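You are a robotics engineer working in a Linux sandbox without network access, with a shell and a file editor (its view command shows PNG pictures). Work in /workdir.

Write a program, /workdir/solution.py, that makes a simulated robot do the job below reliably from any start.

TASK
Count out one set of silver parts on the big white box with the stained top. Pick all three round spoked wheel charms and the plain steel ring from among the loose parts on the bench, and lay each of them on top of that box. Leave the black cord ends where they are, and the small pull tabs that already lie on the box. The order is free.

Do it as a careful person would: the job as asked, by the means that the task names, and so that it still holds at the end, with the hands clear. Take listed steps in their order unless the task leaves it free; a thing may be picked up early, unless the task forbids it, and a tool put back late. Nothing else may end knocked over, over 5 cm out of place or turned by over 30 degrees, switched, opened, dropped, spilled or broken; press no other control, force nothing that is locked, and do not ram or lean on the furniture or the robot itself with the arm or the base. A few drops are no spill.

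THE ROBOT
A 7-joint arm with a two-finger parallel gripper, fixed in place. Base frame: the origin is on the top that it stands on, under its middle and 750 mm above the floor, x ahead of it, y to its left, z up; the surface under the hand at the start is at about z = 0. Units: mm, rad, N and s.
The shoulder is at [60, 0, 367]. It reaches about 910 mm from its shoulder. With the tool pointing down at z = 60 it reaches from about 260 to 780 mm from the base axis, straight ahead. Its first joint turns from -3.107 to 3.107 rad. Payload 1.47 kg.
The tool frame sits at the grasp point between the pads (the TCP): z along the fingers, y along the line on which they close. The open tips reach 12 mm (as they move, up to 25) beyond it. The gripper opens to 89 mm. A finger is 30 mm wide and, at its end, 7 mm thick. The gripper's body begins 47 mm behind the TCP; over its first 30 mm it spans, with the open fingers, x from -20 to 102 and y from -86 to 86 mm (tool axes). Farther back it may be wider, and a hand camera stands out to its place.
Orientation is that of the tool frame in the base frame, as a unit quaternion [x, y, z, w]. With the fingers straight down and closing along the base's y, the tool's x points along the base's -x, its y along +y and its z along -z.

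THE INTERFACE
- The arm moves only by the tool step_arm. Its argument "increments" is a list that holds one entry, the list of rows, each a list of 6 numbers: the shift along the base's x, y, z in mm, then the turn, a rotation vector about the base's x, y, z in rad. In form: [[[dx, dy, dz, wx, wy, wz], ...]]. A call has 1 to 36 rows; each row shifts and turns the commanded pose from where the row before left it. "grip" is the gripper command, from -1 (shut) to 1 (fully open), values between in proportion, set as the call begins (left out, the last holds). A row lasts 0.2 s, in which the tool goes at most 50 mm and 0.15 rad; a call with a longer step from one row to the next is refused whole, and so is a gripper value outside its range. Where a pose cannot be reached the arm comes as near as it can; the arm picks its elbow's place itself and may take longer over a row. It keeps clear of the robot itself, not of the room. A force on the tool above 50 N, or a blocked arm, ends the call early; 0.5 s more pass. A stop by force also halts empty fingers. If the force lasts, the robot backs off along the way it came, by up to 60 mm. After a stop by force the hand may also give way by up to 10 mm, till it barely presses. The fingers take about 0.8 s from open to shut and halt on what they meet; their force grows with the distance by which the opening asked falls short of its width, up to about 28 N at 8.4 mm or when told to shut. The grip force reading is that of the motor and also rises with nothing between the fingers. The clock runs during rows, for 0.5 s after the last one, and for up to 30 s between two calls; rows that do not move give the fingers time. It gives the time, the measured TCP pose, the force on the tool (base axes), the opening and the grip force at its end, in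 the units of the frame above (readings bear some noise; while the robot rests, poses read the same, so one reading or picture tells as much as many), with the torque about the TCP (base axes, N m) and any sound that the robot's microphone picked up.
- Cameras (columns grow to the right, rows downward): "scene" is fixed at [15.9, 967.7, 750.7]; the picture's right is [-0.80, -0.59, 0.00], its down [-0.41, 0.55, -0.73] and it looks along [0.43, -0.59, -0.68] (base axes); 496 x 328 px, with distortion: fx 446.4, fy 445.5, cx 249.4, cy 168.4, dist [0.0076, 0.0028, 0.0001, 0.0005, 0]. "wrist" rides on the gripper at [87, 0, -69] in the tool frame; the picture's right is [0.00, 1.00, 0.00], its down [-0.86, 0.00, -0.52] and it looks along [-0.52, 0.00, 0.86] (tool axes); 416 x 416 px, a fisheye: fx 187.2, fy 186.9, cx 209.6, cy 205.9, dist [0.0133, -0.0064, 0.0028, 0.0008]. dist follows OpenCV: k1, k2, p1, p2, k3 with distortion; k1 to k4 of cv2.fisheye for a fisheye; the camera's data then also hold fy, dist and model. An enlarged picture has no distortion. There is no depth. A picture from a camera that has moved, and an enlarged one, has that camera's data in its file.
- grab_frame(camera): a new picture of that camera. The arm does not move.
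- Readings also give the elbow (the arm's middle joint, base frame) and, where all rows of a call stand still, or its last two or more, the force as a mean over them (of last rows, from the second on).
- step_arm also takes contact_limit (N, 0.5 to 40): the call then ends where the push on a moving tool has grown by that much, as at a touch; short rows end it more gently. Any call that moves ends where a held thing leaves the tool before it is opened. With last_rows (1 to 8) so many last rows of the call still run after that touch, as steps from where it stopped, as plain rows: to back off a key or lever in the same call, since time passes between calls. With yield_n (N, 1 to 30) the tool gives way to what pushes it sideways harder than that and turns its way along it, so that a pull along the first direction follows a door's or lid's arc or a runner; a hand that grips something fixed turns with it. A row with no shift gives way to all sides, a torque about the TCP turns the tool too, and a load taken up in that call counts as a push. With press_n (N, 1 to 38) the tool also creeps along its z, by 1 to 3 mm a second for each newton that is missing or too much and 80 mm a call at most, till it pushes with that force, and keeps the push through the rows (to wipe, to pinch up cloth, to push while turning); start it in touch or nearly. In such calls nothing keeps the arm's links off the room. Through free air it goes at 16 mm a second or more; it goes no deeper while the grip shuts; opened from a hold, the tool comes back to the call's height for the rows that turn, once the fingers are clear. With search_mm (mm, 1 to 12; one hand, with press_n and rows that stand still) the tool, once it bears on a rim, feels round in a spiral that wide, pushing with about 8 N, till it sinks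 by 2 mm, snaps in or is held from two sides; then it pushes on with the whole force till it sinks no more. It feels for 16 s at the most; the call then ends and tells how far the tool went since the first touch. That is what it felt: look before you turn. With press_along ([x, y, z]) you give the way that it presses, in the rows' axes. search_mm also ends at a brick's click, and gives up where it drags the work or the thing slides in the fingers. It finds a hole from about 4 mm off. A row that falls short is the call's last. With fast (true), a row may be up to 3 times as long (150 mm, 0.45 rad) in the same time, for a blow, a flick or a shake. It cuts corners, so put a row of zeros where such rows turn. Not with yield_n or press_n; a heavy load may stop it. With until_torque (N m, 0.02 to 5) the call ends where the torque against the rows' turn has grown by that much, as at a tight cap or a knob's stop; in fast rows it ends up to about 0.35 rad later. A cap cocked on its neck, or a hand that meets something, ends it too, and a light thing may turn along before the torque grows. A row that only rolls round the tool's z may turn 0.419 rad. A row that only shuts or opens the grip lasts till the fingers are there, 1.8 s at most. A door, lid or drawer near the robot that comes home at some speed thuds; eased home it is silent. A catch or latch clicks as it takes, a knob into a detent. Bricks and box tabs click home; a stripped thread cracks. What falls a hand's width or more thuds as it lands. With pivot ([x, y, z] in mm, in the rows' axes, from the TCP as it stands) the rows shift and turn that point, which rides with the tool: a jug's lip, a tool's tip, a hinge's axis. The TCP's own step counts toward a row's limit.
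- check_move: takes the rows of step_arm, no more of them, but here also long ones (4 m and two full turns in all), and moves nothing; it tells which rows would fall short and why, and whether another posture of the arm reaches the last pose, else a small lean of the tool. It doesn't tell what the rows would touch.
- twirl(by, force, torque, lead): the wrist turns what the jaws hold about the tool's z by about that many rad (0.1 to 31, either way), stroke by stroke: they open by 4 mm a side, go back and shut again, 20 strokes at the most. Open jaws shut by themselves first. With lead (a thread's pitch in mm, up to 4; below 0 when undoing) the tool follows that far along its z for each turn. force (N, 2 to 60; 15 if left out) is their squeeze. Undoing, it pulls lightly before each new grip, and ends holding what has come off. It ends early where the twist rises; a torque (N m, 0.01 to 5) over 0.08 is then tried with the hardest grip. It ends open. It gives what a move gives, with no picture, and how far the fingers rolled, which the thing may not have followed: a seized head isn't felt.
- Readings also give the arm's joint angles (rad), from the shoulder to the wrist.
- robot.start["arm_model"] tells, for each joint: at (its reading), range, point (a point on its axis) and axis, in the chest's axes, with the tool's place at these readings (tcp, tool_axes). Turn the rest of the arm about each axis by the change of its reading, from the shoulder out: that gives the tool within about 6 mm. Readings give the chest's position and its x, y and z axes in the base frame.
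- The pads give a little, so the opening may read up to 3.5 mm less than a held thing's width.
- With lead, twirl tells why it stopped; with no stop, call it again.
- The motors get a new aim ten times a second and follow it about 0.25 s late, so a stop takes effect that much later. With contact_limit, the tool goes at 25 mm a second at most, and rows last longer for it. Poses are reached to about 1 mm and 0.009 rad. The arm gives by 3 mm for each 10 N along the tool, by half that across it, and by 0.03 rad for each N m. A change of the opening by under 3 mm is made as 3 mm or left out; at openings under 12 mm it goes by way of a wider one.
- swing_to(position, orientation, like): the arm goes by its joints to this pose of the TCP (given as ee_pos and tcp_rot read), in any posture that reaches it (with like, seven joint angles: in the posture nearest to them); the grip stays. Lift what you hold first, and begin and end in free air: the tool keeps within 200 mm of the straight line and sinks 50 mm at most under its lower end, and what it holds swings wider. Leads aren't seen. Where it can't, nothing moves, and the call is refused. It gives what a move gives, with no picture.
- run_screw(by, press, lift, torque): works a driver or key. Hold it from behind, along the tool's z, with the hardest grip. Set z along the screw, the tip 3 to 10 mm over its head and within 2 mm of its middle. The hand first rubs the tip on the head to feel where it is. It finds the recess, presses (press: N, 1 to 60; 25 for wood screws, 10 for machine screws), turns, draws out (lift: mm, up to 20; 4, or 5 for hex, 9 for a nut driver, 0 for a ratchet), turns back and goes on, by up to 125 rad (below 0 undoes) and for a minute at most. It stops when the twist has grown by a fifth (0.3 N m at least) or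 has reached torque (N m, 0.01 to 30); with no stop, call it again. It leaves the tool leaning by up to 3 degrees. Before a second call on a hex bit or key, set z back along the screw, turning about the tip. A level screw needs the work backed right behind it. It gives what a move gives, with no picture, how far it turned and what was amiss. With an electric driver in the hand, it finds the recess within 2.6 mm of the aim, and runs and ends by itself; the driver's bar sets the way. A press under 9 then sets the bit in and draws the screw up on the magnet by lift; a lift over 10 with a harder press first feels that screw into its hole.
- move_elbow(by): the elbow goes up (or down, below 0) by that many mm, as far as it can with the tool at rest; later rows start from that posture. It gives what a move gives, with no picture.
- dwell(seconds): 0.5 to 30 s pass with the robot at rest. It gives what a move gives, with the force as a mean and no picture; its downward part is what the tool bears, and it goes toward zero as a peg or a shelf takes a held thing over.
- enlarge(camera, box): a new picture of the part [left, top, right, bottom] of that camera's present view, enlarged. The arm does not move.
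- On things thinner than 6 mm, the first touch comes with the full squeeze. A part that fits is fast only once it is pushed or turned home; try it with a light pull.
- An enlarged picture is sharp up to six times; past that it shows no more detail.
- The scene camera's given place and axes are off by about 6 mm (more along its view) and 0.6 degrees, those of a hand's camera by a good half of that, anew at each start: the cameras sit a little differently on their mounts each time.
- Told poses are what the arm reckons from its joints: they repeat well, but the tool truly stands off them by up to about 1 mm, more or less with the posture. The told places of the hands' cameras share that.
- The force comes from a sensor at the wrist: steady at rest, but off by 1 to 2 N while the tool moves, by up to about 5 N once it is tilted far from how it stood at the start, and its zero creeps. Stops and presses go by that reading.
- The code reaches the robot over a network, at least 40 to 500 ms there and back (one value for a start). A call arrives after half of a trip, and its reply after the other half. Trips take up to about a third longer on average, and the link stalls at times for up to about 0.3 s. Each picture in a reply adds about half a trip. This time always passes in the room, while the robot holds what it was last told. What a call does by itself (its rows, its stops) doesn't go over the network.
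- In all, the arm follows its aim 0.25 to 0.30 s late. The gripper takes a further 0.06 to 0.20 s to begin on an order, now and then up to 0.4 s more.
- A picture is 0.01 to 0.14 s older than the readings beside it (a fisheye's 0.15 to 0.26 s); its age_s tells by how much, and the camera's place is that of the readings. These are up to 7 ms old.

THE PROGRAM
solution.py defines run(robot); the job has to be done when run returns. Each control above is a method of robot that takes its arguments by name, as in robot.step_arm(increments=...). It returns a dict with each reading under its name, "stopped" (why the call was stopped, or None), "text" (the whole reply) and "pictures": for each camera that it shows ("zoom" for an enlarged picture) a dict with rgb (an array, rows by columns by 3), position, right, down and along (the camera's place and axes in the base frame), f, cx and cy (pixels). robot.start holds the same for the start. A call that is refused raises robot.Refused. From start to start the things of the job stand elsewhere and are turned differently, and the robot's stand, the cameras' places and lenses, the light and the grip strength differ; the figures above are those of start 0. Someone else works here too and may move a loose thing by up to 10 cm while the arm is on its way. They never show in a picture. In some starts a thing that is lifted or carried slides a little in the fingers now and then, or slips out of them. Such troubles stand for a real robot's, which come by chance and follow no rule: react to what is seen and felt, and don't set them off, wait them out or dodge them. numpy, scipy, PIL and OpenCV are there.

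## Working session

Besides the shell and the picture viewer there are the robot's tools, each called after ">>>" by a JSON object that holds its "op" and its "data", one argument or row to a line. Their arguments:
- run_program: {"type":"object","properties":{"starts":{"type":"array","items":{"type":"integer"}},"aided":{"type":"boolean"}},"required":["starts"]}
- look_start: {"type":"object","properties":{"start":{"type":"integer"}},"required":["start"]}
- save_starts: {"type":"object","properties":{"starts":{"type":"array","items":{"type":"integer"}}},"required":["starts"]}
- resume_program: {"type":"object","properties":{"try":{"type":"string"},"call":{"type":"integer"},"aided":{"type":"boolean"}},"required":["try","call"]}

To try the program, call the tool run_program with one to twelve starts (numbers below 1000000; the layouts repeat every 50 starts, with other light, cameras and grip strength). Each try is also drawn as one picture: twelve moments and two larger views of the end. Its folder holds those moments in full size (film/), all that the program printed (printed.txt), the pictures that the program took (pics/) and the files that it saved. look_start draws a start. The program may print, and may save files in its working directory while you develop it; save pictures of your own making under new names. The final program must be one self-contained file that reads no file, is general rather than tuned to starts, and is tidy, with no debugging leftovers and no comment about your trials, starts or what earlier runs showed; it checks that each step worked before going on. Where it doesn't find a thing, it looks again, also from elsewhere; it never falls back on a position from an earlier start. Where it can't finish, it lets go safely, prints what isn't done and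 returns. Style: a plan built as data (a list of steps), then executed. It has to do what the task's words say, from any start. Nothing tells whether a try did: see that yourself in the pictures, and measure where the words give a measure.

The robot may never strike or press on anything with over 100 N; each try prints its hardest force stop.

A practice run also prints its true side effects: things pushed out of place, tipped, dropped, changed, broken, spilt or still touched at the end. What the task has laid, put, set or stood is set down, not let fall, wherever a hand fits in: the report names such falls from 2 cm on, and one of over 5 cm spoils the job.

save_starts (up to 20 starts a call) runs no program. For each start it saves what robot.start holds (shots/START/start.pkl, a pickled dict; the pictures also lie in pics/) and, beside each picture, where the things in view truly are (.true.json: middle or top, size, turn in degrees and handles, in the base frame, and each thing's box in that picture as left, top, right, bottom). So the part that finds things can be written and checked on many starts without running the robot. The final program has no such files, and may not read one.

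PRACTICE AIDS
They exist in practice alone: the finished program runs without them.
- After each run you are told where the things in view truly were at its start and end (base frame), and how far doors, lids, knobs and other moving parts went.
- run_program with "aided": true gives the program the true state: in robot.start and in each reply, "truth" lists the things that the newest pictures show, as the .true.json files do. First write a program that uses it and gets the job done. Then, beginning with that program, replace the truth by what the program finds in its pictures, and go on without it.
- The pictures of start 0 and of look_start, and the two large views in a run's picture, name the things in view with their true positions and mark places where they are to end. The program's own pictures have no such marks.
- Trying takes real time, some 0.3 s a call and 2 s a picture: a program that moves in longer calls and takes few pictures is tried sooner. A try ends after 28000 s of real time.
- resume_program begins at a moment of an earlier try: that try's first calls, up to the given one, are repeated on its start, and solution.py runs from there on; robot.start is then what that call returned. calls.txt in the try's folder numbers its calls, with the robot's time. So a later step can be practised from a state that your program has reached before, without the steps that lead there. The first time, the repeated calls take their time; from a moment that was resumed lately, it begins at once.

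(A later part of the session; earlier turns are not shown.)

```bash
cd /workdir; sed -n 420,760p dev/main.py
```

```text
        self.mount_error = None
        self.box = None
        self.bench_pictures = []
        self.bare = np.zeros(self.grid.xy.shape[:2], bool)
        self.layers = np.zeros(self.bare.shape + (3,))
        self.searched = np.zeros_like(self.bare)
        self.things = []
        self.tabs = np.empty((0, 2))
        self.presses = []

    def hand_view(self, picture, mask_hand=True):
        return View(picture, np.zeros(6) if self.mount_error is None else self.mount_error, mask_hand)

    def map_bench(self, picture):
        """Redraw the bare bench and the clutter from the latest wide pictures; what a camera saw through is free."""
        grid = self.grid
        self.bench_pictures = [*self.bench_pictures, picture][-12:]
        views = [self.hand_view(each) for each in self.bench_pictures]
        masks = [find_bare_bench(view, grid, self.box) for view in views]
        self.bare = np.any(masks, 0)
        from_box = outside_box(self.box, grid.xy)
        layers = [grid.distance(grid.morph(~self.bare & (from_box > 16), cv2.MORPH_OPEN, 8))]
        for z in (LAYER_STEP, 2 * LAYER_STEP):
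            clutter = (layers[0] < CLUTTER_OVERHANG * z) & (from_box > 3)
            doubtful = clutter & (layers[0] > 0)
            clutter[doubtful] = ~np.any([grid.read(mask * 1.0, view.moved_along_rays(grid.xy[doubtful], z, BENCH)) > 0.7
                                         for view, mask in zip(views, masks)], 0)
            layers.append(grid.distance(clutter))
        self.layers = np.dstack(layers)

    def room(self, xy, z=CLUTTER_HEIGHT):
        """The level distance from the clutter at that height."""
        cells = np.moveaxis((xy - self.grid.corner) / self.grid.pitch, -1, 0)
        at = np.reshape(np.broadcast_arrays(*cells, z / LAYER_STEP), (3, -1))
        return ndimage.map_coordinates(self.layers, at, order=1, mode="nearest").reshape(cells.shape[1:])

    def note_bench(self, view, centre, radius):
        """Replace what was known of this patch of bench by what the view shows."""
        found = [thing for thing in distinct(find_parts(view, centre, radius, BENCH) + find_cord_ends(view, centre, radius))
                 if self.room(thing.xy, BENCH) > 0 and outside_box(self.box, thing.xy) > 0]

        def covered(xy):
            return (length(xy - centre) < radius - 10) & view.shows(at_height(xy, BENCH))

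        self.things = found + [old for old in self.things if old.level != BENCH or not (
            covered(old.xy) or any(length(old.xy - new.xy) < 20 for new in found))]
        self.searched |= covered(self.grid.xy)
        for part in found:  # a part that seems to reach into the box shows where its wall really is
            overlap = min(RADIUS[part.kind] - outside_box(self.box, part.xy), 5)
            if part.kind in WANTED and overlap > 0:
                ways = around(72)
                self.box[:2] += overlap * ways[outside_box(self.box, part.xy + ways).argmin()]

    def note_box_top(self, views):
        """Replace what was known of the box's top by what these (view, centre, radius) show."""
        self.things = [thing for thing in self.things if thing.level == BENCH]
        parts = [part for view, centre, radius in views for part in find_parts(view, centre, radius, BOX_TOP)]
        self.things += [part for part in distinct(parts) if outside_box(self.box, part.xy) < 0]
        self.tabs = np.vstack([find_tabs(view, self.box, centre, radius) for view, centre, radius in views])
        for thing in self.things:
            self.tabs = self.tabs[length(self.tabs - thing.xy) > RADIUS[thing.kind] + 6]

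    def forget(self, thing):
        self.things = [other for other in self.things if other is not thing]

    def is_laid(self, part):
        return part.level == BOX_TOP and outside_box(self.box, part.xy) <= -RADIUS[part.kind] - BOX_BORDER

    def count_on_box(self):
        return sum(thing.level == BOX_TOP for thing in self.things)

    def has_found_all(self):
        return all(sum(thing.kind == kind for thing in self.things) >= count for kind, count in WANTED.items())

    def has_laid(self, kind, count):
        return sum(thing.kind == kind and self.is_laid(thing) for thing in self.things) >= count

    def next_patch(self, focus):
        """The middle of the patch of unsearched bench that is most worth a look, or None."""
        grid, from_box = self.grid, outside_box(self.box, self.grid.xy)
        near_box = ndimage.binary_dilation(from_box < 100, np.ones((3, 3)), int((SEARCH_RANGE - 100) / grid.pitch),
                                           mask=self.bare)
        near_box &= self.bare & (from_box < SEARCH_RANGE) & (stretch(grid.xy) < 850) & (length(grid.xy) > 250)
        left = grid.morph(near_box & ~self.searched, cv2.MORPH_OPEN, 8)
        worth = ndimage.uniform_filter(left * np.exp(-length(grid.xy - focus) / 250), int(200 / grid.pitch))
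        worth *= near_box & (self.room(grid.xy, BENCH) > 80) & (from_box > 50) & (grid.distance(left) < 100)
        return grid.xy[np.unravel_index(worth.argmax(), worth.shape)] if left.any() and worth.max() > 1e-5 else None

    def viewing_twist(self, xy, liked):
        """The twist of the hand, near the liked one, at which its camera does not look at xy across a wall."""
        twists = np.linspace(-2.6, 2.6, 15)
        cameras = xy + CAMERA_OFFSET * heading(azimuth(xy) + twists)
        room = np.minimum(self.room(cameras), outside_box(self.box, cameras))
        return twists[(np.minimum(room, 40) - 8 * np.abs(twists - liked)).argmax()]

    def from_others(self, xy, level, part):
        """How far these points are from all small things on that level but the part."""
        discs = [(*thing.xy, RADIUS[thing.kind]) for thing in self.things if thing.level == level and thing is not part]
        discs = np.array(discs + [(*tab, 2) for tab in self.tabs[::3] if level == BOX_TOP]).reshape(-1, 3)
        return (length(xy[..., None, :] - discs[:, :2]) - discs[:, 2]).min(-1, initial=999)

    def free_bench(self, xy):
        """How far this point of the bench is from everything known to stand or lie on it."""
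        return min(self.room(xy, BENCH), outside_box(self.box, xy), self.from_others(xy, BENCH, None))

    def clearance(self, poses, part, gap, load=0.0, care=WARY):
        """The room to spare around the hand in each pose; negative where it is too near something or out of reach."""
        skin = hand_skin(gap, load)
        points = poses[..., None, :3] + skin @ np.swapaxes(tool_axes(poses), -1, -2)
        xy, z = points[..., :2], points[..., 2]
        lowest = z + 1 - np.minimum(-0.3 * skin[:, 2], WARY.margin)  # only the fingertips may touch down
        spare = np.maximum(self.room(xy, z * care.overhang), z - CLUTTER_HEIGHT)
        spare = np.where(lowest < BOX_TOP, np.minimum(spare, outside_box(self.box, xy)), spare) - care.margin
        for level, height in ((BENCH, LIFT + PART_HEIGHT), (BOX_TOP, PART_HEIGHT + 2)):
            low = (z > level - 2) & (z < level + height)
            spare[low] = np.minimum(spare[low], self.from_others(xy[low], level, part) - 2)
        wrist = wrist_place(poses)
        wrist_is_free = np.maximum(self.room(wrist[..., :2]), wrist[..., 2] - CLUTTER_HEIGHT) > WRIST_RADIUS
        return np.where(in_reach(poses) & wrist_is_free & (lowest.min(-1) > BENCH), spare.min(-1), -99)

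    def way_down_clearance(self, poses, level, part, gap, care=WARY):
        """The least clearance on the way down along the fingers to each pose."""
        spare = np.full(len(poses), np.inf)
        for height in (0, 15, 35, 60, 90, 120, TRAVEL_HEIGHT):
            clear = spare > 0
            stage = backed(poses[clear], min(level + height, TRAVEL_HEIGHT))
            spare[clear] = np.minimum(spare[clear], self.clearance(stage, part, gap, care=care))
        return spare

    def plan_grasp(self, part, liked_yaw):
        """An upright pose in which the open fingers stand on the bench on both sides of the part, or None."""
        yaws = liked_yaw + np.radians(np.arange(-225, 226, 15))
        poses = np.array([resting(part.xy, BENCH, yaw) for yaw in yaws])
        spare = self.way_down_clearance(poses, BENCH, part, 2 * RADIUS[part.kind] + GRASP_PLAY)
        merit = np.where(spare > 0, np.minimum(spare, 8) - 2.5 * np.abs(yaws - liked_yaw), -np.inf)
        return poses[merit.argmax()] if spare.max() > 0 else None

    def is_free_spot(self, xy, part):
        """Whether the part would lie on the box at these points well inside the border and apart from all else."""
        radius = RADIUS[part.kind]
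        return (outside_box(self.box, xy) <= -radius - BOX_BORDER - 6) & (self.from_others(xy, BOX_TOP, part) > radius + 7)

    def plan_lay(self, part):
        """The pose in which to let go of the part on the box, leaning no more than the reach asks, or None."""
        spots = box_points(self.box, Grid((0, 0), 160, 5.0).xy / (BOX_SIZE / 2))
        stances = list(product(np.radians([-30, -15, 0, 15, 30]), np.radians(np.arange(0, 40, 3))))
        poses = np.reshape([resting(xy, BOX_TOP, azimuth(xy) + twist, lean)
                            for xy in spots[self.is_free_spot(spots, part)] for twist, lean in stances], (-1, 5))
        poses = poses[in_reach(poses)]
        cost = 400 * poses[:, 4] + 20 * np.abs(poses[:, 3] - azimuth(poses)) + 0.5 * length(poses[:, :2] - part.xy)
        poses, gap = poses[cost.argsort()], 2 * RADIUS[part.kind] + RELEASE_PLAY
        for batch in np.array_split(poses, len(poses) // 200 + 1):
            batch = batch[self.way_down_clearance(batch, BOX_TOP, part, gap) > 1]
            if len(batch):
                return batch[0]
        return None

    def plan_carry(self, part, grasp, lay):
        """Waypoints that keep the part low over the bench, climb close by the box, and end just over its top."""
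        start, end = shifted(grasp, up=LIFT), shifted(lay, up=LIFT)
        radius = RADIUS[part.kind]

        def is_clear(route):
            return self.clearance(sampled(route, 12, 0.12), part, 2 * radius, radius).min() > 0

        def risk(climb):
            """Grows with the way spent high over the bench, and with the clutter that a fallen part could roll to."""
            line = np.linspace(climb[1][:2], end[:2], 30)
            high_way = (outside_box(self.box, line) > 0).mean() * length(line[-1] - line[0])
            return 0.06 * high_way + 0.08 * max(160 - self.room(line[0]), 0) + 5 * (climb[1][4] - end[4])

        crests = [shifted(resting(end[:2] + reach * way, BOX_TOP, end[3], lean), up=LIFT) for reach in range(90, 211, 20)
                  for way in around(30) for lean in np.linspace(end[4], max(end[4], 0.5), 3)]
        climbs = sorted(([shifted(crest, up=BENCH - BOX_TOP), crest, end] for crest in crests
                         if outside_box(self.box, crest[:2]) > radius + 25 and self.room(crest[:2]) > 40), key=risk)
        climbs = list(islice(filter(is_clear, climbs), 5))
        places = (start[:2] + end[:2]) / 2 + Grid((0, 0), 300, 50.0).xy.reshape(-1, 2)
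        detours = [[np.array([*xy, *start[2:]])] for xy in places[self.room(places) > 40]]
        routes = sorted(([start, *detour, *climb] for detour in [[], *detours] for climb in climbs),
                        key=lambda route: len(sampled(route, 44, 0.13)))
        overhead = [start, backed(start, TRAVEL_HEIGHT), backed(end, TRAVEL_HEIGHT), end]
        return next(filter(is_clear, routes), overhead)

    def plan_topple(self, xy, facing):
        """The two poses between which the shut fingers tip a standing part towards free bench, or None."""
        stances = list(product((0.0, 0.3, -0.3, 0.55, -0.55), azimuth(xy) + np.radians(np.arange(-150, 151, 15))))
        poses = np.array([resting(xy, BENCH + BRUSH_HEIGHT, yaw, lean) for lean, yaw in stances])
        for way in sorted((facing, -facing), key=lambda way: -self.free_bench(xy + 25 * way)):
            starts, ends = shifted(poses, -30 * way), shifted(poses, 2 * way)
            spare = np.minimum(*(self.way_down_clearance(each, BENCH, None, 0.0) for each in (starts, ends)))
            if spare.max() > 0:
                return starts[(spare > 0).argmax()], ends[(spare > 0).argmax()]
        return None

    def pressing_poses(self, part):
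        """Poses in which the low corner of the shut, leaning fingers bears inside the part's rim, and how awkward each is."""
        outward = azimuth(part.xy)
        square_to_box = (self.box[2] - outward + np.arange(4) * np.pi / 2 + np.pi) % (2 * np.pi) - np.pi
        yaws = outward + np.r_[square_to_box, np.radians(np.arange(-156, 157, 12))]
        leans = np.radians([15, 20, 25, 30, 36, 44, 52, 60])
        poses, awkward = [], []
        for yaw, lean, side, off_middle in product(yaws, leans, (1, -1), np.linspace(0, RADIUS[part.kind] - 7, 4)):
            xy = part.xy + side * (HALF_FINGER * np.cos(lean) - off_middle) * heading(yaw)
            pose = resting(xy, part.level + PART_HEIGHT, yaw, side * lean)
            failed = sum(length((pose - press) * [1, 1, 0, 30, 60]) < 6 for press in self.presses)
            poses.append(pose)
            awkward.append(12 * lean + 0.5 * off_middle + 4 * failed)
        return np.array(poses), np.array(awkward)

    def slide_shifts(self, part):
        """Straight shifts that take the part past all else to a better place, the best first."""
        shifts = (np.arange(20, 161, 20)[:, None, None] * around(24)).reshape(-1, 2)
        goals = part.xy + shifts
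        tracks = np.linspace(part.xy, goals, 12)
        room = np.minimum(self.from_others(tracks, part.level, part), np.abs(outside_box(self.box, tracks)))
        fits = room[2:].min(0) >= np.minimum(room[0], RADIUS[part.kind] + 3)
        cost = 0.2 * length(shifts)
        if part.level == BOX_TOP:
            fits &= self.is_free_spot(goals, part)
        else:
            cost += np.maximum([stretch(goals) - 670, 320 - stretch(goals), 95 - self.room(goals),
                                85 - outside_box(self.box, goals), 45 - self.from_others(goals, BENCH, part)], 0).sum(0)
        return shifts[fits][cost[fits].argsort()][:40]

    def plan_slide(self, part):
        """Where to press on the part with the shut fingers and the shift that brings it to a better place, or None."""
        poses, awkward = self.pressing_poses(part)
        poses = poses[(awkward - np.minimum(self.clearance(poses, part, 0.0, care=TIGHT), 12)).argsort()]
        for care in (TIGHT, BY_FEEL):
            best = poses[self.way_down_clearance(poses, part.level, part, 0.0, care) > 0][:150]
            for shift in self.slide_shifts(part):
                clear = self.way_down_clearance(shifted(best, shift), part.level, part, 0.0, care) > 0
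                for share in (0.1, 0.3, 0.5, 0.75):
                    clear &= self.clearance(shifted(best, share * shift), part, 0.0, care=care) > 0
                if clear.any():
                    return best[clear][0], shift
        return None


# ---------------------------------------------------------------- the arm

class Arm:
    def __init__(self, robot):
        self.robot, self.reading = robot, robot.start

    @property
    def rotation(self):
        return Rotation.from_quat(self.reading["tcp_rot"])

    @property
    def pose(self):
        axes = self.rotation.as_matrix()
        tips = self.reading["ee_pos"] + TIP * axes[:, 2]
        yaw = np.arctan2(axes[0, 1], -axes[1, 1])
        full_turns = round((azimuth(tips) - self.reading["joint angles"][6] - yaw) / (2 * np.pi))
        return np.array([*tips, yaw + 2 * np.pi * full_turns, np.arcsin(axes[2, 0])])

    def send(self, rows, **options):
        """Run the rows; returns why they were cut short, or None."""
        for first in range(0, len(rows), 36):
            self.reading = self.robot.step_arm(increments=[rows[first:first + 36].tolist()], **options)
            if self.reading["stopped"]:
                return self.reading["stopped"]
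        return None

    def rows(self, poses, step):
        path = sampled([self.pose, *poses], step, 0.13)
        axes = tool_axes(path)
        axes[0] = self.rotation.as_matrix()
        turns = Rotation.from_matrix(axes[1:] @ axes[:-1].transpose(0, 2, 1)).as_rotvec()
        return np.hstack([np.diff(path[:, :3] - TIP * axes[..., 2], axis=0), turns])

    def go(self, *poses, step=44, **options):
        for waypoints in (poses, poses[-1:]):
            stopped = self.send(self.rows(waypoints, step), **options)
            off = length((self.pose - poses[-1])[:3])
            if stopped or off > 15:
                break
            if off < 5:
                return
        raise Setback(stopped or "the hand did not get there")

    def creep(self, pose):
        """Go slowly, and stop at any touch."""
        self.go(pose, step=5, contact_limit=4)

    def rise(self):
        if self.pose[2] < TRAVEL_HEIGHT - 5:
            self.go(backed(self.pose, TRAVEL_HEIGHT))

    def travel(self, pose):
        """Go up, round the base, and down along the fingers to the pose."""
        self.rise()
        start, above = self.pose, backed(pose, TRAVEL_HEIGHT)
        arc = np.linspace(start, above, 5)
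        arc[:, :2] = SHOULDER[:2] + (np.linspace(stretch(start), stretch(above), 5)[:, None]
                                     * heading(np.linspace(azimuth(start), azimuth(above), 5)))
        self.go(*arc[1:])
        if pose[2] < above[2]:
            self.creep(pose)

    def is_square(self):
        """Whether the elbow stands above the line to the hand, where it is clear of the room and of the joints' ends."""
        return abs(self.reading["joint angles"][2]) < 0.7

    def square_up(self):
        self.go(backed(self.pose, BOX_VIEW_HEIGHT))
        pose = viewpoint(self.pose[:2], BOX_VIEW_HEIGHT)
        axes = tool_axes(pose)
        self.reading = self.robot.swing_to(position=(pose[:3] - TIP * axes[:, 2]).tolist(),
                                           orientation=Rotation.from_matrix(axes).as_quat().tolist(),
                                           like=[float(azimuth(pose)), 0.0, 0.0, 2.0, 0.0, 1.0, 0.0])

    def touch(self, pose, early=5.0):
        """Come down gently on what should be felt at the pose's height, or at most that much above it."""
        way = (pose - self.pose)[:3]
        stopped = self.send(self.rows([shifted(pose, -7 * way[:2] / way[2], up=-7)], 3), contact_limit=3)
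        if not stopped or "as was asked" not in stopped or not -5 < self.pose[2] - pose[2] < early:
            raise Setback("the fingers did not touch down at the expected height")

    def open(self, gap):
        self.send(np.zeros((1, 6)), grip=2 * gap / FULL_GAP - 1)

    def pinch(self):
        """Shut the fingers while they bear lightly on the bench, so that the pads get under a thin part's equator."""
        self.send(np.zeros((3, 6)), press_n=4)
        self.send(np.zeros((5, 6)), press_n=4, grip=-1)

    def drag(self, shift):
        count = int(length(shift) / 5) + 1
        rows = np.vstack([np.zeros((2, 6)), np.tile([*shift / count, 0, 0, 0, 0], (count, 1))])
        self.send(rows, press_n=3, press_along=[0, 0, -1])

    def holds(self, kind):
        return abs(self.reading["finger_gap"] - 2 * RADIUS[kind]) < 4

    def settle(self):
        self.reading = self.robot.dwell(seconds=0.5)

    def picture(self, camera):
        return self.robot.grab_frame(camera=camera)["pictures"][camera]
```

```bash
cd /workdir; sed -n 760,1100p dev/main.py; cat dev/footer.py; cat dev/mk.sh; cat dev/t15.py
```

```text
        return self.robot.grab_frame(camera=camera)["pictures"][camera]

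    def close_up(self, xy, level):
        """An enlarged picture from the hand's camera that takes in these points."""
        start = self.robot.start
        back = Rotation.from_quat(start["tcp_rot"]) * self.rotation.inv()
        camera = View(start["pictures"]["wrist"])
        local = camera.local(back.apply(at_height(xy, level) - self.reading["ee_pos"]) + start["ee_pos"])
        flat = local[:, :2] / np.maximum(local[:, 2:], 1)
        low, high = flat.min(0).clip(-1.6, 1.2), flat.max(0).clip(-1.2, 1.6)
        window = at_height(np.array(list(product(*zip(low, high)))), 1.0)
        inner = np.sort(camera.pixels(window), axis=0)[1:3]
        return self.robot.enlarge(camera="wrist", box=inner.round().astype(int).ravel().tolist())["pictures"]["zoom"]


# ---------------------------------------------------------------- the job

class Job:
    def __init__(self, robot):
        self.arm, self.world = Arm(robot), World()
        self.world.bench_pictures.append(robot.start["pictures"]["wrist"])
        self.focus = None          # where the search for a missing part begins
        self.search_twist = 0.0
        self.box_sides = cycle([0.0, -0.3, 0.3])
        self.tried = []            # places at which the hand has gone for a part
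        self.way_back = None       # while a part is held: its kind and the pose it was taken in

    def look_from(self, pose):
        if not self.arm.is_square():
            self.arm.square_up()
        self.arm.travel(pose)
        self.arm.settle()

    def look_at_bench(self, centre, radius, height):
        self.look_from(viewpoint(centre, height, self.world.viewing_twist(centre, self.search_twist)))
        self.world.map_bench(self.arm.picture("wrist"))
        view = self.world.hand_view(self.arm.close_up(centre + (radius + 15) * around(16), BENCH))
        self.world.note_bench(view, centre, radius)
        return view

    def look_at_box(self, xy):
        """Measure the box and what lies on it from above; returns whether the box is near that place."""
        arm, world = self.arm, self.world
        side = next(self.box_sides)
        self.look_from(viewpoint(xy - 150 * heading(azimuth(xy) + side), BOX_VIEW_HEIGHT, side, lean=0.3))
        picture = arm.picture("wrist")
        box = spot_box(world.hand_view(picture), xy, 450)
        corners = np.array(list(product((-1, 1), repeat=2)))
        if box is not None:
            box = fit_box(world.hand_view(arm.close_up(box_points(box, 1.15 * corners), BOX_TOP)), box)
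        if box is None:
            return False
        world.box = box
        halves = [box_points(box, corners * [0.6, 1.05] + [end, 0]) for end in (-0.5, 0.5)]
        world.note_box_top([(world.hand_view(arm.close_up(half, BOX_TOP)), half.mean(0), 145) for half in halves])
        world.map_bench(picture)
        return True

    def find_box(self):
        """Spot the box from afar and confirm it from above, moving the arm aside if it is not seen."""
        arm = self.arm
        for swing in (0.0, -0.6, 1.2):
            if swing:
                self.look_from(viewpoint(SHOULDER[:2] + 400 * heading(azimuth(arm.pose) + swing), SURVEY_HEIGHT))
            for camera, make_view in (("scene", View), ("wrist", self.world.hand_view)):
                guess = spot_box(make_view(arm.picture(camera)), SHOULDER[:2], 1100)
                if guess is not None and self.look_at_box(guess[:2]):
                    return
        raise Setback("the box is not to be seen")

    def check_box(self, added=0):
        """See the box afresh, and from other sides too if fewer parts show on it than should."""
        expected = self.world.count_on_box() + added
        for _ in range(3):
            if not self.look_at_box(self.world.box[:2]):
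                self.find_box()
            if self.world.count_on_box() >= expected:
                break

    def search(self):
        """Look over one more patch of bench; when none is left, begin again with the camera on the other side."""
        world = self.world
        focus = world.box[:2] if self.focus is None else self.focus
        centre = world.next_patch(focus)
        if centre is None:
            self.search_anew(focus)
            self.search_twist = 2.0 if self.search_twist <= 0 else -2.0
            return self.check_box()
        world.searched |= length(world.grid.xy - centre) < 100
        view = self.look_at_bench(centre, 145, SURVEY_HEIGHT)
        if self.focus is not None and not world.has_found_all():
            for xy, facing in find_upright_parts(view, centre, 145):
                if world.free_bench(xy) > 8 and self.tries_at(xy) < 2:
                    return self.topple(xy, facing)

    def search_anew(self, xy):
        self.focus = xy
        self.world.searched[:] = False

    def miss(self, part, reason):
        """Forget a part that has gone missing, and have the search for it begin where it was."""
        self.world.forget(part)
        self.search_anew(part.xy)
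        return Setback(f"the {part.kind} {reason}")

    def calibrate(self):
        """Find how the hand's camera sits on its mount by looking at one part from several places."""
        world = self.world
        parts = [thing for thing in world.things if thing.kind in WANTED]
        if not parts:
            return self.search()
        part = min(parts, key=lambda part: abs(stretch(part.xy) - 500) - 300 * part.score)
        sightings, z = [], part.level + PART_HEIGHT / 2
        for twist, offset in CALIBRATION_STANCES:
            above = part.xy + turned(azimuth(part.xy) + twist) @ offset
            self.look_from(viewpoint(above, TRAVEL_HEIGHT, twist))
            view = View(self.arm.close_up(part.xy + 60 * around(8), part.level))
            sightings += [(view.picture, view.local(at_height(seen.xy, z)), z)
                          for seen in find_parts(view, part.xy, 22, part.level) if seen.kind == part.kind][:1]
        if len(sightings) < len(CALIBRATION_STANCES) - 1:
            raise self.miss(part, "is no longer where it was")
        error, spread = fit_mount(sightings)
        if spread > 2.5:
            raise Setback("the sightings disagree")
        world.mount_error = error
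        self.check_box()

    def tries_at(self, xy):
        return sum(length(xy - place) < 10 for place in self.tried)

    def advance(self, kind):
        """Do the next thing that brings one more part of this kind onto the box."""
        world = self.world
        parts = [thing for thing in world.things
                 if thing.kind == kind and not world.is_laid(thing) and self.tries_at(thing.xy) < 5]
        if not parts:
            return self.search()
        part = min(parts, key=lambda one: self.tries_at(one.xy) + length(one.xy - world.box[:2]) / 2000 - one.score / 2)
        self.tried.append(part.xy)
        if part.level == BOX_TOP:
            return self.slide(part)
        part = self.inspect(part)
        lay = world.plan_lay(part)
        if lay is None:
            self.check_box()
            raise Setback("no free place on the box was seen within reach")
        grasp = world.plan_grasp(part, lay[3])
        if grasp is None:
            return self.slide(part)
        self.transfer(part, grasp, lay)

    def inspect(self, part):
        """The part as it shows from close above, with its surroundings noted afresh."""
        world = self.world
        self.look_at_bench(part.xy, 105, TRAVEL_HEIGHT)
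        for seen in world.things:
            if seen.kind == part.kind and seen.level == BENCH and length(seen.xy - part.xy) < 30:
                return seen
        raise self.miss(part, "is no longer where it was")

    def topple(self, xy, facing):
        """Brush over what may be a part on its edge with the shut fingertips, and see what lies there then."""
        arm = self.arm
        self.tried.append(xy)
        plan = self.world.plan_topple(xy, facing)
        if plan is None:
            raise Setback("the hand cannot get at what may be a part on its edge")
        arm.open(0.0)
        arm.travel(plan[0])
        arm.creep(plan[1])
        arm.rise()
        arm.open(FULL_GAP)
        self.look_at_bench(xy, 120, TRAVEL_HEIGHT)

    def slide(self, part):
        """Draw the part to a better place with the shut fingertips, and see where it has got to."""
        arm, world = self.arm, self.world
        plan = world.plan_slide(part)
        if plan is None:
            raise Setback(f"the hand cannot get at a {part.kind}")
        press, shift = plan
        world.presses.append(press)
        arm.open(0.0)
        arm.travel(backed(press, press[2] + 7))
        arm.touch(press)
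        arm.drag(shift)
        arm.go(shifted(arm.pose, up=8))
        arm.rise()
        arm.open(FULL_GAP)
        self.search_anew(part.xy)
        if part.level == BOX_TOP:
            self.check_box()
        else:
            self.look_at_bench(part.xy + shift / 2, 120, TRAVEL_HEIGHT)

    def transfer(self, part, grasp, lay):
        """Pick the part up, carry it over and set it down, then see what lies on the box."""
        arm, world = self.arm, self.world
        route = world.plan_carry(part, grasp, lay)
        arm.open(2 * RADIUS[part.kind] + GRASP_PLAY)
        self.look_from(shifted(grasp, up=NEAR))
        view = world.hand_view(arm.close_up(part.xy + 35 * around(8), BENCH), mask_hand=False)
        seen = [seen for seen in find_parts(view, part.xy, 8, BENCH) if seen.kind == part.kind]
        if not seen:
            raise self.miss(part, "is not between the fingers")
        grasp = shifted(grasp, (seen[0].xy - part.xy) / 2)
        arm.creep(shifted(grasp, up=12))
        arm.touch(grasp)
        arm.pinch()
        if not arm.holds(part.kind):
            arm.open(2 * RADIUS[part.kind] + GRASP_PLAY)
            raise self.miss(part, "was not caught by the fingers")
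        world.forget(part)
        self.way_back = part.kind, grasp
        arm.go(*route)
        self.set_down(part.kind, lay)
        self.search_anew(lay[:2])
        self.check_box(added=1)

    def set_down(self, kind, pose):
        self.arm.touch(pose, early=RADIUS[kind])  # a part that has turned in the fingers touches sooner
        self.arm.open(2 * RADIUS[kind] + RELEASE_PLAY)
        self.way_back = None
        self.arm.go(backed(self.arm.pose, pose[2] + NEAR), step=10)
        self.arm.rise()
        self.arm.open(FULL_GAP)

    def recover(self):
        """Put a part that is still held back where it was taken, and get the empty hand clear."""
        arm = self.arm
        arm.settle()
        was_carrying = self.way_back is not None
        if was_carrying:
            kind, grasp = self.way_back
            self.search_anew(grasp[:2] if arm.holds(kind) else arm.pose[:2])
            if arm.holds(kind):
                arm.travel(shifted(grasp, up=NEAR))
                self.set_down(kind, grasp)
            self.way_back = None
        arm.rise()
        arm.open(FULL_GAP)
        if was_carrying:
            self.check_box()

    def withdraw(self):
        self.arm.travel(viewpoint(SHOULDER[:2] + 380 * heading(azimuth(self.arm.pose)), SURVEY_HEIGHT))

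    def is_clear(self):
        return self.arm.pose[2] > TRAVEL_HEIGHT and stretch(self.arm.pose) < 400


def make_plan(job):
    world = job.world

    def laying(name, kind, count):
        return Step(name, partial(job.advance, kind), partial(world.has_laid, kind, count), 24)

    return [
        Step("find the stained box", job.find_box, lambda: world.box is not None, 2, vital=True),
        Step("find the parts", job.search, world.has_found_all, 14),
        Step("calibrate the hand's camera", job.calibrate, lambda: world.mount_error is not None, 4),
        *(laying(f"lay {kind} {n + 1} of {count} on the box", kind, n + 1)
          for kind, count in WANTED.items() for n in range(count)),
        *(laying(f"count {count} {kind} on the box", kind, count) for kind, count in WANTED.items()),
        Step("take the hand away", job.withdraw, job.is_clear, 2),
    ]


def execute(step, job, errors):
    """Act until the step's check passes or its tries are used up; returns whether it is done."""
    for _ in range(step.tries):
        if step.done():
            break
        for act in (step.act, job.recover, job.recover):
            try:
                act()
                break
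            except errors as setback:
                print(f"{step.name}: {setback}")
    return step.done()


def run(robot):
    job = Job(robot)
    for step in make_plan(job):
        if not execute(step, job, (Setback, robot.Refused)):
            print("Not done:", step.name)
            if step.vital:
                break
    for kind, count in WANTED.items():
        laid = sum(job.world.has_laid(kind, n + 1) for n in range(count))
        print(f"{kind}: {laid} of {count} on the box" + ("" if laid == count else " - the job is not done"))


# ---- practice logging
import time as _time, pickle as _pickle, traceback as _tb
np.set_printoptions(precision=2, suppress=True, linewidth=170)
_log = []
_state = {"truth": {}, "n": 0, "clock": 0, "last": []}
def _L(*a):
    _log.append(f"[{_state['n']} t={_state['clock']:.1f}] " + " ".join(str(x) for x in a))
class _Robot:
    def __init__(s, r): s.r = r; s.start = r.start; s.Refused = r.Refused; s.note(r.start)
    def note(s, rep):
        _state["clock"] = rep.get("clock", _state["clock"])
        for t in rep.get("truth", []) or []:
            if "box top" in t["name"]: _state["box"] = t
        j = rep.get("joint angles")
        if j and abs(j[2]) > 1.2 and abs(j[2] - _state.get("j3", 0)) > 0.1: _L("POSTURE", j, rep["elbow"], rep["ee_pos"])
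        if j: _state["j3"] = j[2]
        if rep.get("truth"): _state["last"] = rep["truth"]
        if "heard" in rep.get("text", ""): _L("HEARD", [l for l in rep["text"].splitlines() if "heard" in l])
    def __getattr__(s, k):
        def f(**kw):
            rep = getattr(s.r, k)(**kw); _state["n"] += 1; s.note(rep); return rep
        return f
def _err(xy, name):
    c = [np.array(t["centre"][:2]) - xy for t in _state["last"] if t["name"] == name and "centre" in t]
    return min(c, key=length).round(1) if c else None
def _wrap(cls, name, fmt):
    old = getattr(cls, name) if isinstance(cls, type) else cls[name]
    def new(*a, **k):
        r = old(*a, **k); fmt(r, *a, **k); return r
    if isinstance(cls, type): setattr(cls, name, new)
    else: cls[name] = new
def _things(w, level):
    return " ".join(f"{t.kind[:2]}({t.xy[0]:.0f},{t.xy[1]:.0f})" + (f"s{t.score:.2f}e{_err(t.xy, t.kind)}" if t.kind != CORD_END else "") for t in w.things if t.level == level)
_wrap(Arm, "send", lambda r, a, rows, **k: (r or "contact_limit" in k or k.get("press_n") and len(rows) > 3) and _L("send", len(rows), k, "->", a.pose, "gap", a.reading["finger_gap"], "F", a.reading["force"], (r or "")[:60]))
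_wrap(World, "note_bench", lambda r, w, v, c, rad: _L("bench", c, rad, _things(w, BENCH)))
_wrap(World, "note_box_top", lambda r, w, v: _L("box", w.box, (w.box[:2] - _state["box"]["top"][:2]) if "box" in _state else "", _things(w, BOX_TOP), "tabs", len(w.tabs)))
_wrap(World, "plan_lay", lambda r, w, p: _L("lay", r))
_wrap(World, "plan_grasp", lambda r, w, p, y: _L("grasp", p.kind, r))
_wrap(World, "plan_topple", lambda r, w, *a: _L("TOPPLE", a, r))
_wrap(World, "plan_slide", lambda r, w, p: _L("SLIDE", r))
_wrap(World, "plan_carry", lambda r, w, *a: _L("route", [q.round(1).tolist() for q in r]))
_wrap(globals(), "fit_mount", lambda r, s: _L("mount", r[0][:3], np.degrees(r[0][3:]), round(r[1], 2), len(s)))
_wrap(globals(), "fit_box", lambda r, v, g: r is None and _L("BOX FIT FAILED", g))
_wrap(globals(), "spot_box", lambda r, v, c, rad: (r is None or rad > 500) and _L("SPOT", r, rad))
_wrap(globals(), "find_parts", lambda r, v, c, rad, l: rad < 30 and _L("near", [(t.kind[:2], (t.xy - c).round(1).tolist(), round(t.score, 2), str(_err(t.xy, t.kind))) for t in r]))
_go = Arm.go
def _go_logged(a, *poses, **k):
    try:
        return _go(a, *poses, **k)
    except Setback as e:
        _L("GO FAILED to", poses[-1], "at", a.pose, "az", azimuth(a.pose), "wrist", length(wrist_place(poses[-1]) - SHOULDER), "J", a.reading["joint angles"], "elbow", a.reading["elbow"], a.reading["text"].splitlines()[0][:300])
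        raise
Arm.go = _go_logged
_print = print
def print(*a):
    _L("PRINT", *a); _print(f"[{_state['n']}]", *a)
_run = run
def run(robot):
    try:
        _run(_Robot(robot))
    except Exception:
        _L(_tb.format_exc()); _print(_tb.format_exc()[-900:])
    _print("calls", _state["n"], "clock", _state["clock"], "slides", sum("SLIDE" in l for l in _log))
    open("log.txt", "w").write("\n".join(_log) + "\n")
cat /workdir/dev/main.py /workdir/dev/footer.py > /workdir/solution.py
from main import *; from ds import *
import time
np.set_printoptions(precision=2,suppress=True,linewidth=150)
def world(run,n=8):
    log=open(run+'/log.txt').readlines()
    me=np.array([float(x) for x in re.findall(r'-?\d+\.\d*',[l for l in log if 'mount' in l][0].split('mount')[1])[:6]]); me[3:]=np.radians(me[3:])
    W=World(); W.mount_error=me; W.box=np.array([float(x) for x in [l for l in log if '] box [' in l][1].split('box [')[1].split(']')[0].split()])
    t0=time.time(); W.map_bench(*[pic(f) for f in sorted(glob.glob(run+'/pics/*wrist.png'))[:n]]); print('map',time.time()-t0)
    return W
if __name__=='__main__':
  for run,s in (('../runs/012_start4',4),('../runs/012_start8',8)):
    W=world(run,10); room=roomf(s); box0=W.box.copy()
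    base=[Thing(CORD_END,room(*p)[:2],BENCH,1) for p in ((270,400),(380,530))]
    print('rim',[round(float(W.room(room(450,y)[:2]))) for y in range(250,500,25)])
    for kind,p in ((RING,(535,568)),(CHARM,(530,620)),(RING,(538,660)),(CHARM,(527,525)),(CHARM,(447,404)),(CHARM,(480,390)),(CHARM,(495,390)),(CHARM,(505,470)),(RING,(490,280)),(RING,(505,480)),(CHARM,(480,740)),(CHARM,(300,750))):
        part=Thing(kind,room(*p)[:2],BENCH,1); W.things=base+[part]; t0=time.time(); W.box=box0.copy(); ov=RADIUS[kind]-outside_box(W.box,part.xy)
        if ov>0: W.box[:2]+=ov*around(72)[outside_box(W.box,part.xy+around(72)).argmin()]
        lay=W.plan_lay(part); g=W.plan_grasp(part,lay[3])
        if g is None:
            r=W.plan_slide(part); print(kind,p,'slide',None if r is None else (r[0][:3]-[*part.xy,0],np.degrees(r[0][3:]),r[1]),round(time.time()-t0,1))
        else:
            r=W.plan_carry(part,g,lay); print(kind,p,'route',[tuple(np.round([*q[:3],np.degrees(q[4])]).astype(int).tolist()) for q in r],len(sampled(r,44,.13)),round(time.time()-t0,1))
    for p in ((320,540),(400,280)):
        part=Thing(CHARM,room(*p)[:2],BENCH,1); W.things=base+[part]; t0=time.time()
        lay=W.plan_lay(part); g=W.plan_grasp(part,lay[3]); r=W.plan_carry(part,g,lay); print(p,'route',[tuple(np.round([*q[:3],np.degrees(q[4])]).astype(int).tolist()) for q in r],len(sampled(r,44,.13)),round(time.time()-t0,1))
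    for p in ((560,570),(558,640),(600,520)):
        part=Thing(CHARM,room(*p)[:2],BOX_TOP,1); W.things=base+[part]; t0=time.time()
        r=W.plan_slide(part); print('box',p,'slide',None if r is None else (r[0][:3]-[*part.xy,0],np.degrees(r[0][3:]),r[1]),round(time.time()-t0,1))
```

```bash
cd /workdir; cat dev/ds.py; cat dev/t20.py; ls runs; grep -n "route" runs/024_start66/log.txt | cut -c1-400; grep -n "route" runs/020_start14/log.txt | cut -c1-400;  grep -n "route" runs/020_start18/log.txt | cut -c1-400
```

```text
import glob,json,numpy as np,cv2,re
def truth(start):
    i=start%50; th={}
    for c in ('scene','wrist'):
        for t in json.load(open(f'/workdir/shots/{i}/pics/000_{c}.true.json'))['things']:
            th[(t['name'],tuple(t.get('centre',t.get('top'))))]=t
    return list(th.values())
def pic(f):
    c={k:(np.array(v) if isinstance(v,list) else v) for k,v in json.load(open(f[:-4]+'.json')).items()}
    c['rgb']=cv2.imread(f)[:,:,::-1].copy(); return c
def roomf(start):
    from scipy.spatial.transform import Rotation as Rot
    b=[t for t in truth(start) if 'box top' in t['name']][0]
    rot=np.radians(b['yaw']+93); R=Rot.from_euler('z',rot)
    return lambda x,y,z=0:R.apply([x-671,y-651,0])+[b['top'][0],b['top'][1],z]
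def survey(start):
    fs=sorted(glob.glob(f'/workdir/runs/009_start{start}/pics/*.png'))[2:]
    tags='full1 cell1 cell2 carton full2 cell3 box1 full3 box2 boxnear scenebox scell1 scell2 hover'.split()
    return {t:pic(f) for t,f in zip(tags,fs)}
STARTS=[1,2,7,9,13,19,53,55]
from t15 import *
import main
for run,s in (('../runs/012_start4',4),('../runs/012_start8',8)):
    W=world(run,10); room=roomf(s); box0=W.box.copy()
    base=[Thing(CORD_END,room(*p)[:2],BENCH,1) for p in ((270,400),(380,530))]
    for kind,p,lv in ((RING,(535,568),0),(RING,(537,610),0),(RING,(540,660),0),(RING,(530,660),0),(RING,(542,710),0),(RING,(533,535),0),(CHARM,(530,570),0),(CHARM,(532,620),0),(CHARM,(535,680),0),(CHARM,(527,525),0),(CHARM,(495,390),0),(RING,(510,390),0),(RING,(505,480),0),(CHARM,(480,740),0),(CHARM,(300,750),0),(CHARM,(560,570),90),(RING,(558,660),90),(CHARM,(600,520),90)):
        part=Thing(kind,room(*p)[:2],float(lv),1); W.things=base+[part]
        W.box=box0.copy(); ov=RADIUS[kind]-outside_box(W.box,part.xy)
        if ov>0 and not lv: W.box[:2]+=min(ov,5)*around(72)[outside_box(W.box,part.xy+around(72)).argmin()]
        out=[]
        for rolls in ([0],):
            main.ROLLS=rolls; t0=time.time(); r=W.plan_slide(part)
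            out.append('None' if r is None else f"{np.degrees(r[0][3:]).round()} inset {15*np.cos(r[0][4])-np.sign(r[0][4])*(r[0][:2]-part.xy)@heading(r[0][3]):.1f} cl {W.clearance(r[0][None],part,0.0,care=TIGHT)[0]:.1f} {r[1].round()}")
        print(kind[:2],p,lv,' | '.join(out),round(time.time()-t0,1))
002_start1
003_start0
004_start6
005_start4
005_start6
006_start11
006_start14
006_start4
006_start8
007_start11
007_start61
008_start14
009_start1
009_start13
009_start19
009_start2
009_start53
009_start55
009_start7
009_start9
010_start1
010_start2
011_start1
012_start11
012_start15
012_start4
012_start8
013_start4
014_start11
015_start11
016_start11
017_start11
018_start11
019_start0
019_start10
019_start12
019_start3
019_start5
019_start6
019_start7
019_start9
020_start11
020_start13
020_start14
020_start16
020_start17
020_start18
020_start3
020_start9
021_start13
022_start13
022_start16
022_start17
022_start19
023_start16
024_start51
024_start52
024_start54
024_start55
024_start57
024_start58
024_start61
024_start63
024_start65
024_start66
024_start67
024_start68
19:[55 t=83.7] route [[439.8, 563.9, 16.0, 0.6, 0.0], [565.9, 474.0, 16.0, 0.6, 0.0], [565.9, 474.0, 106.0, 0.6, 0.0], [606.1, 350.4, 106.0, 0.6, 0.0]]
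30:[80 t=127.7] route [[427.4, 405.7, 16.0, 0.8, 0.0], [570.4, 482.7, 16.0, 0.6, 0.0], [570.4, 482.7, 106.0, 0.6, 0.0], [635.4, 370.1, 106.0, 0.6, 0.0]]
41:[105 t=171.4] route [[402.6, 519.7, 16.0, 0.5, 0.0], [566.4, 476.6, 16.0, 0.5, 0.0], [566.4, 476.6, 106.0, 0.5, 0.0], [680.1, 350.3, 106.0, 0.5, 0.0]]
60:[146 t=249.3] route [[290.3, 257.6, 16.0, 1.8, 0.0], [290.3, 257.6, 180.0, 1.8, 0.0], [702.2, 303.2, 180.0, 1.0, 0.0], [702.2, 303.2, 106.0, 1.0, 0.0]]
14:[37 t=63.4] route [[380.5, 411.6, 16.0, 0.6, 0.0], [380.5, 411.6, 180.0, 0.6, 0.0], [584.1, 331.3, 180.0, 0.6, 0.0], [584.1, 331.3, 106.0, 0.6, 0.0]]
25:[61 t=107.8] route [[515.9, 537.3, 16.0, 0.6, 0.0], [585.4, 497.2, 19.7, 0.6, 0.2], [585.4, 497.2, 109.7, 0.6, 0.2], [650.4, 384.6, 106.0, 0.6, 0.0]]
36:[85 t=148.8] route [[461.3, 406.6, 16.0, 1.9, 0.0], [597.1, 499.6, 19.7, 0.6, 0.2], [597.1, 499.6, 109.7, 0.6, 0.2], [612.7, 350.4, 106.0, 0.6, 0.0]]
47:[109 t=193.8] route [[371.2, 498.2, 16.0, 0.5, 0.0], [433.6, 508.2, 16.0, 0.5, 0.0], [555.5, 474.3, 16.0, 0.5, 0.0], [555.5, 474.3, 106.0, 0.5, 0.0], [696.1, 318.3, 106.0, 0.5, 0.0]]
19:[57 t=102.8] route [[382.4, 293.1, 16.0, -0.5, 0.0], [382.4, 293.1, 180.0, -0.5, 0.0], [569.0, 569.2, 180.0, 0.8, 0.3], [581.6, 583.2, 109.9, 0.8, 0.3]]
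36:[94 t=178.5] route [[418.2, 523.5, 16.0, 0.3, 0.0], [476.1, 659.6, 21.6, 0.8, 0.4], [476.1, 659.6, 111.6, 0.8, 0.4], [581.2, 583.2, 109.9, 0.8, 0.3]]
47:[118 t=225.7] route [[391.6, 466.8, 16.0, 1.3, 0.0], [453.3, 566.6, 16.0, 1.3, 0.0], [423.1, 651.9, 22.1, 1.3, 0.4], [423.1, 651.9, 112.1, 1.3, 0.4], [614.9, 566.4, 112.1, 1.3, 0.4]]
58:[142 t=273.7] route [[347.3, 318.0, 16.0, 0.8, 0.0], [476.4, 631.2, 23.5, 0.8, 0.5], [476.4, 631.2, 113.5, 0.8, 0.5], [642.6, 595.8, 113.5, 0.8, 0.5]]
70:[164 t=316.8] route [[361.5, 227.0, 16.0, 0.9, 0.0], [485.3, 640.8, 22.1, 0.9, 0.4], [485.3, 640.8, 112.1, 0.9, 0.4], [592.9, 617.9, 112.1, 0.9, 0.4]]
83:[196 t=379.2] route [[358.1, 370.1, 16.0, 0.5, 0.0], [505.1, 630.9, 24.2, 0.5, 0.6], [505.1, 630.9, 114.2, 0.5, 0.6], [651.8, 599.7, 114.2, 0.5, 0.6]]
```

View /workdir/start0/pics/000_scene.png

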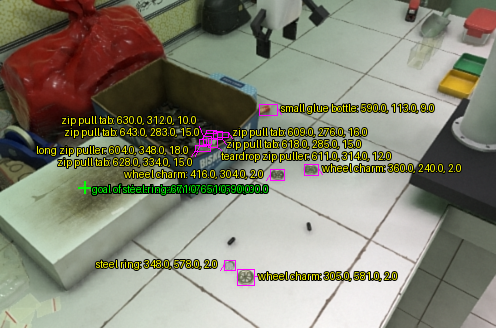

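```bash
cd /workdir; sed -n 1,14p runs/020_start14/log.txt | cut -c1-330; echo; sed -n 12,19p runs/020_start18/log.txt | cut -c1-330; echo; sed -n 52,60p runs/024_start66/log.txt | cut -c1-330; ls runs/020_start14/pics | head -30; head -20 runs/020_start14/calls.txt
```

```text
[6 t=9.6] box [716.36 343.29   0.73] [-6.64  3.29]  tabs 410
[10 t=17.0] bench [460. 416.] 145 wh(512,534)s0.85e[5.3 3.4] wh(366,495)s0.85e[6.5 3.2] wh(457,402)s0.75e[5.4 4.1] co(426,456) st(375,407)s0.71e[5.9 3.8]
[13 t=25.4] near [('st', [8.4, 9.4], 0.85, '[-2.5 -5.6]')]
[16 t=30.9] near [('st', [0.5, 6.4], 0.72, '[ 5.5 -2.6]')]
[19 t=34.8] near [('st', [0.1, 10.3], 0.77, '[ 5.8 -6.5]')]
[22 t=40.2] near [('st', [2.4, -1.9], 0.71, '[3.5 5.7]')]
[25 t=44.2] near [('st', [1.5, 0.9], 0.86, '[4.4 2.9]')]
[28 t=49.9] near [('st', [10.1, 1.0], 0.82, '[-4.2  2.8]')]
[28 t=49.9] mount [ 1.92 -3.34  0.64] [0.24 0.36 0.19] 0.44 6
[33 t=57.0] box [722.75 341.25   0.73] [-0.25  1.25]  tabs 564
[37 t=63.4] bench [375.08 407.21] 105 wh(371,498)s0.87e[ 0.6 -0.4] wh(462,406)s0.79e[ 0.4 -0.2] co(430,460) st(381,412)s0.78e[ 0.5 -0.6] wh(512,534)s0.85e[5.3 3.4]
[37 t=63.4] lay [584.09 331.3   90.     0.56   0.  ]
[37 t=63.4] grasp steel ring [380.51 411.63   0.     0.56   0.  ]
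[37 t=63.4] route [[380.5, 411.6, 16.0, 0.6, 0.0], [380.5, 411.6, 180.0, 0.6, 0.0], [584.1, 331.3, 180.0, 0.6, 0.0], [584.1, 331.3, 106.0, 0.6, 0.0]]

[45 t=81.2] near [('st', [-0.0, -0.5], 0.9, '[-0.4 -3.9]')]
[48 t=87.1] near [('st', [-4.0, -2.4], 0.81, '[ 3.6 -2.1]')]
[48 t=87.1] mount [-0.32  2.45 -0.92] [-0.16  0.14 -0.11] 0.22 6
[53 t=93.9] box [670.37 653.68   1.52] [-0.63  2.68]  tabs 456
[57 t=102.8] bench [383.39 295.46] 105 wh(347,318)s0.85e[ 0.5 -1.9] wh(361,227)s0.74e[ 0.7 -1.6] st(382,293)s0.76e[ 0.6 -2.1] co(270,405) wh(393,469)s0.83e[-0.6 -4.4] co(381,535)
[57 t=102.8] lay [581.56 583.23  93.88   0.84   0.26]
[57 t=102.8] grasp steel ring [382.36 293.08   0.    -0.47   0.  ]
[57 t=102.8] route [[382.4, 293.1, 16.0, -0.5, 0.0], [382.4, 293.1, 180.0, -0.5, 0.0], [569.0, 569.2, 180.0, 0.8, 0.3], [581.6, 583.2, 109.9, 0.8, 0.3]]

[130 t=213.9] SLIDE (array([304.68, 226.12,   7.88,   2.3 ,  -0.26]), array([-10.35,  38.64]))
[133 t=231.6] send 35 {'contact_limit': 4} -> [304.92 229.13  15.84   2.3   -0.27] gap 0.0 F [-0.8, -0.5, 1.0] 
[134 t=233.2] send 6 {'contact_limit': 3} -> [305.02 225.96   7.58   2.31  -0.26] gap 0.0 F [-0.5, -0.9, 2.0] stopped in row 5: the force on the tool changed by as much a
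[135 t=236.0] send 11 {'press_n': 3, 'press_along': [0, 0, -1]} -> [293.42 264.86   7.28   2.31  -0.26] gap 0.0 F [-0.6, -0.8, 0.4] 
[142 t=243.8] bench [289.81 256.21] 120 wh(290,258)s0.74e[ 1.8 -0.6] co(429,461) co(258,445)
[146 t=249.3] bench [290.2  257.62] 105 wh(290,258)s0.78e[ 1.7 -0.6] co(429,461) co(258,445)
[146 t=249.3] lay [702.19 303.21  90.     0.96   0.  ]
[146 t=249.3] grasp wheel charm [290.33 257.57   0.     1.75   0.  ]
[146 t=249.3] route [[290.3, 257.6, 16.0, 1.8, 0.0], [290.3, 257.6, 180.0, 1.8, 0.0], [702.2, 303.2, 180.0, 1.0, 0.0], [702.2, 303.2, 106.0, 1.0, 0.0]]
000_scene.json
000_scene.png
000_wrist.json
000_wrist.png
001_scene.json
001_scene.png
005_zoom.json
005_zoom.png
006_zoom.json
006_zoom.png
007_zoom.json
007_zoom.png
011_wrist.json
011_wrist.png
012_zoom.json
012_zoom.png
016_zoom.json
016_zoom.png
020_zoom.json
020_zoom.png
024_zoom.json
024_zoom.png
028_zoom.json
028_zoom.png
031_zoom.json
031_zoom.png
035_zoom.json
035_zoom.png
039_zoom.json
039_zoom.png
1 0.2 s grab_frame
2 8.4 s step_arm
3 9.6 s dwell
4 9.8 s enlarge
5 10.3 s enlarge
6 10.6 s enlarge
7 15.7 s step_arm
8 17.0 s dwell
9 17.1 s grab_frame
10 17.8 s enlarge
11 24.2 s step_arm
12 25.4 s dwell
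13 25.6 s enlarge
14 29.7 s step_arm
15 30.9 s dwell
16 31.1 s enlarge
17 33.6 s step_arm
18 34.8 s dwell
19 35.0 s enlarge
20 39.0 s step_arm
```

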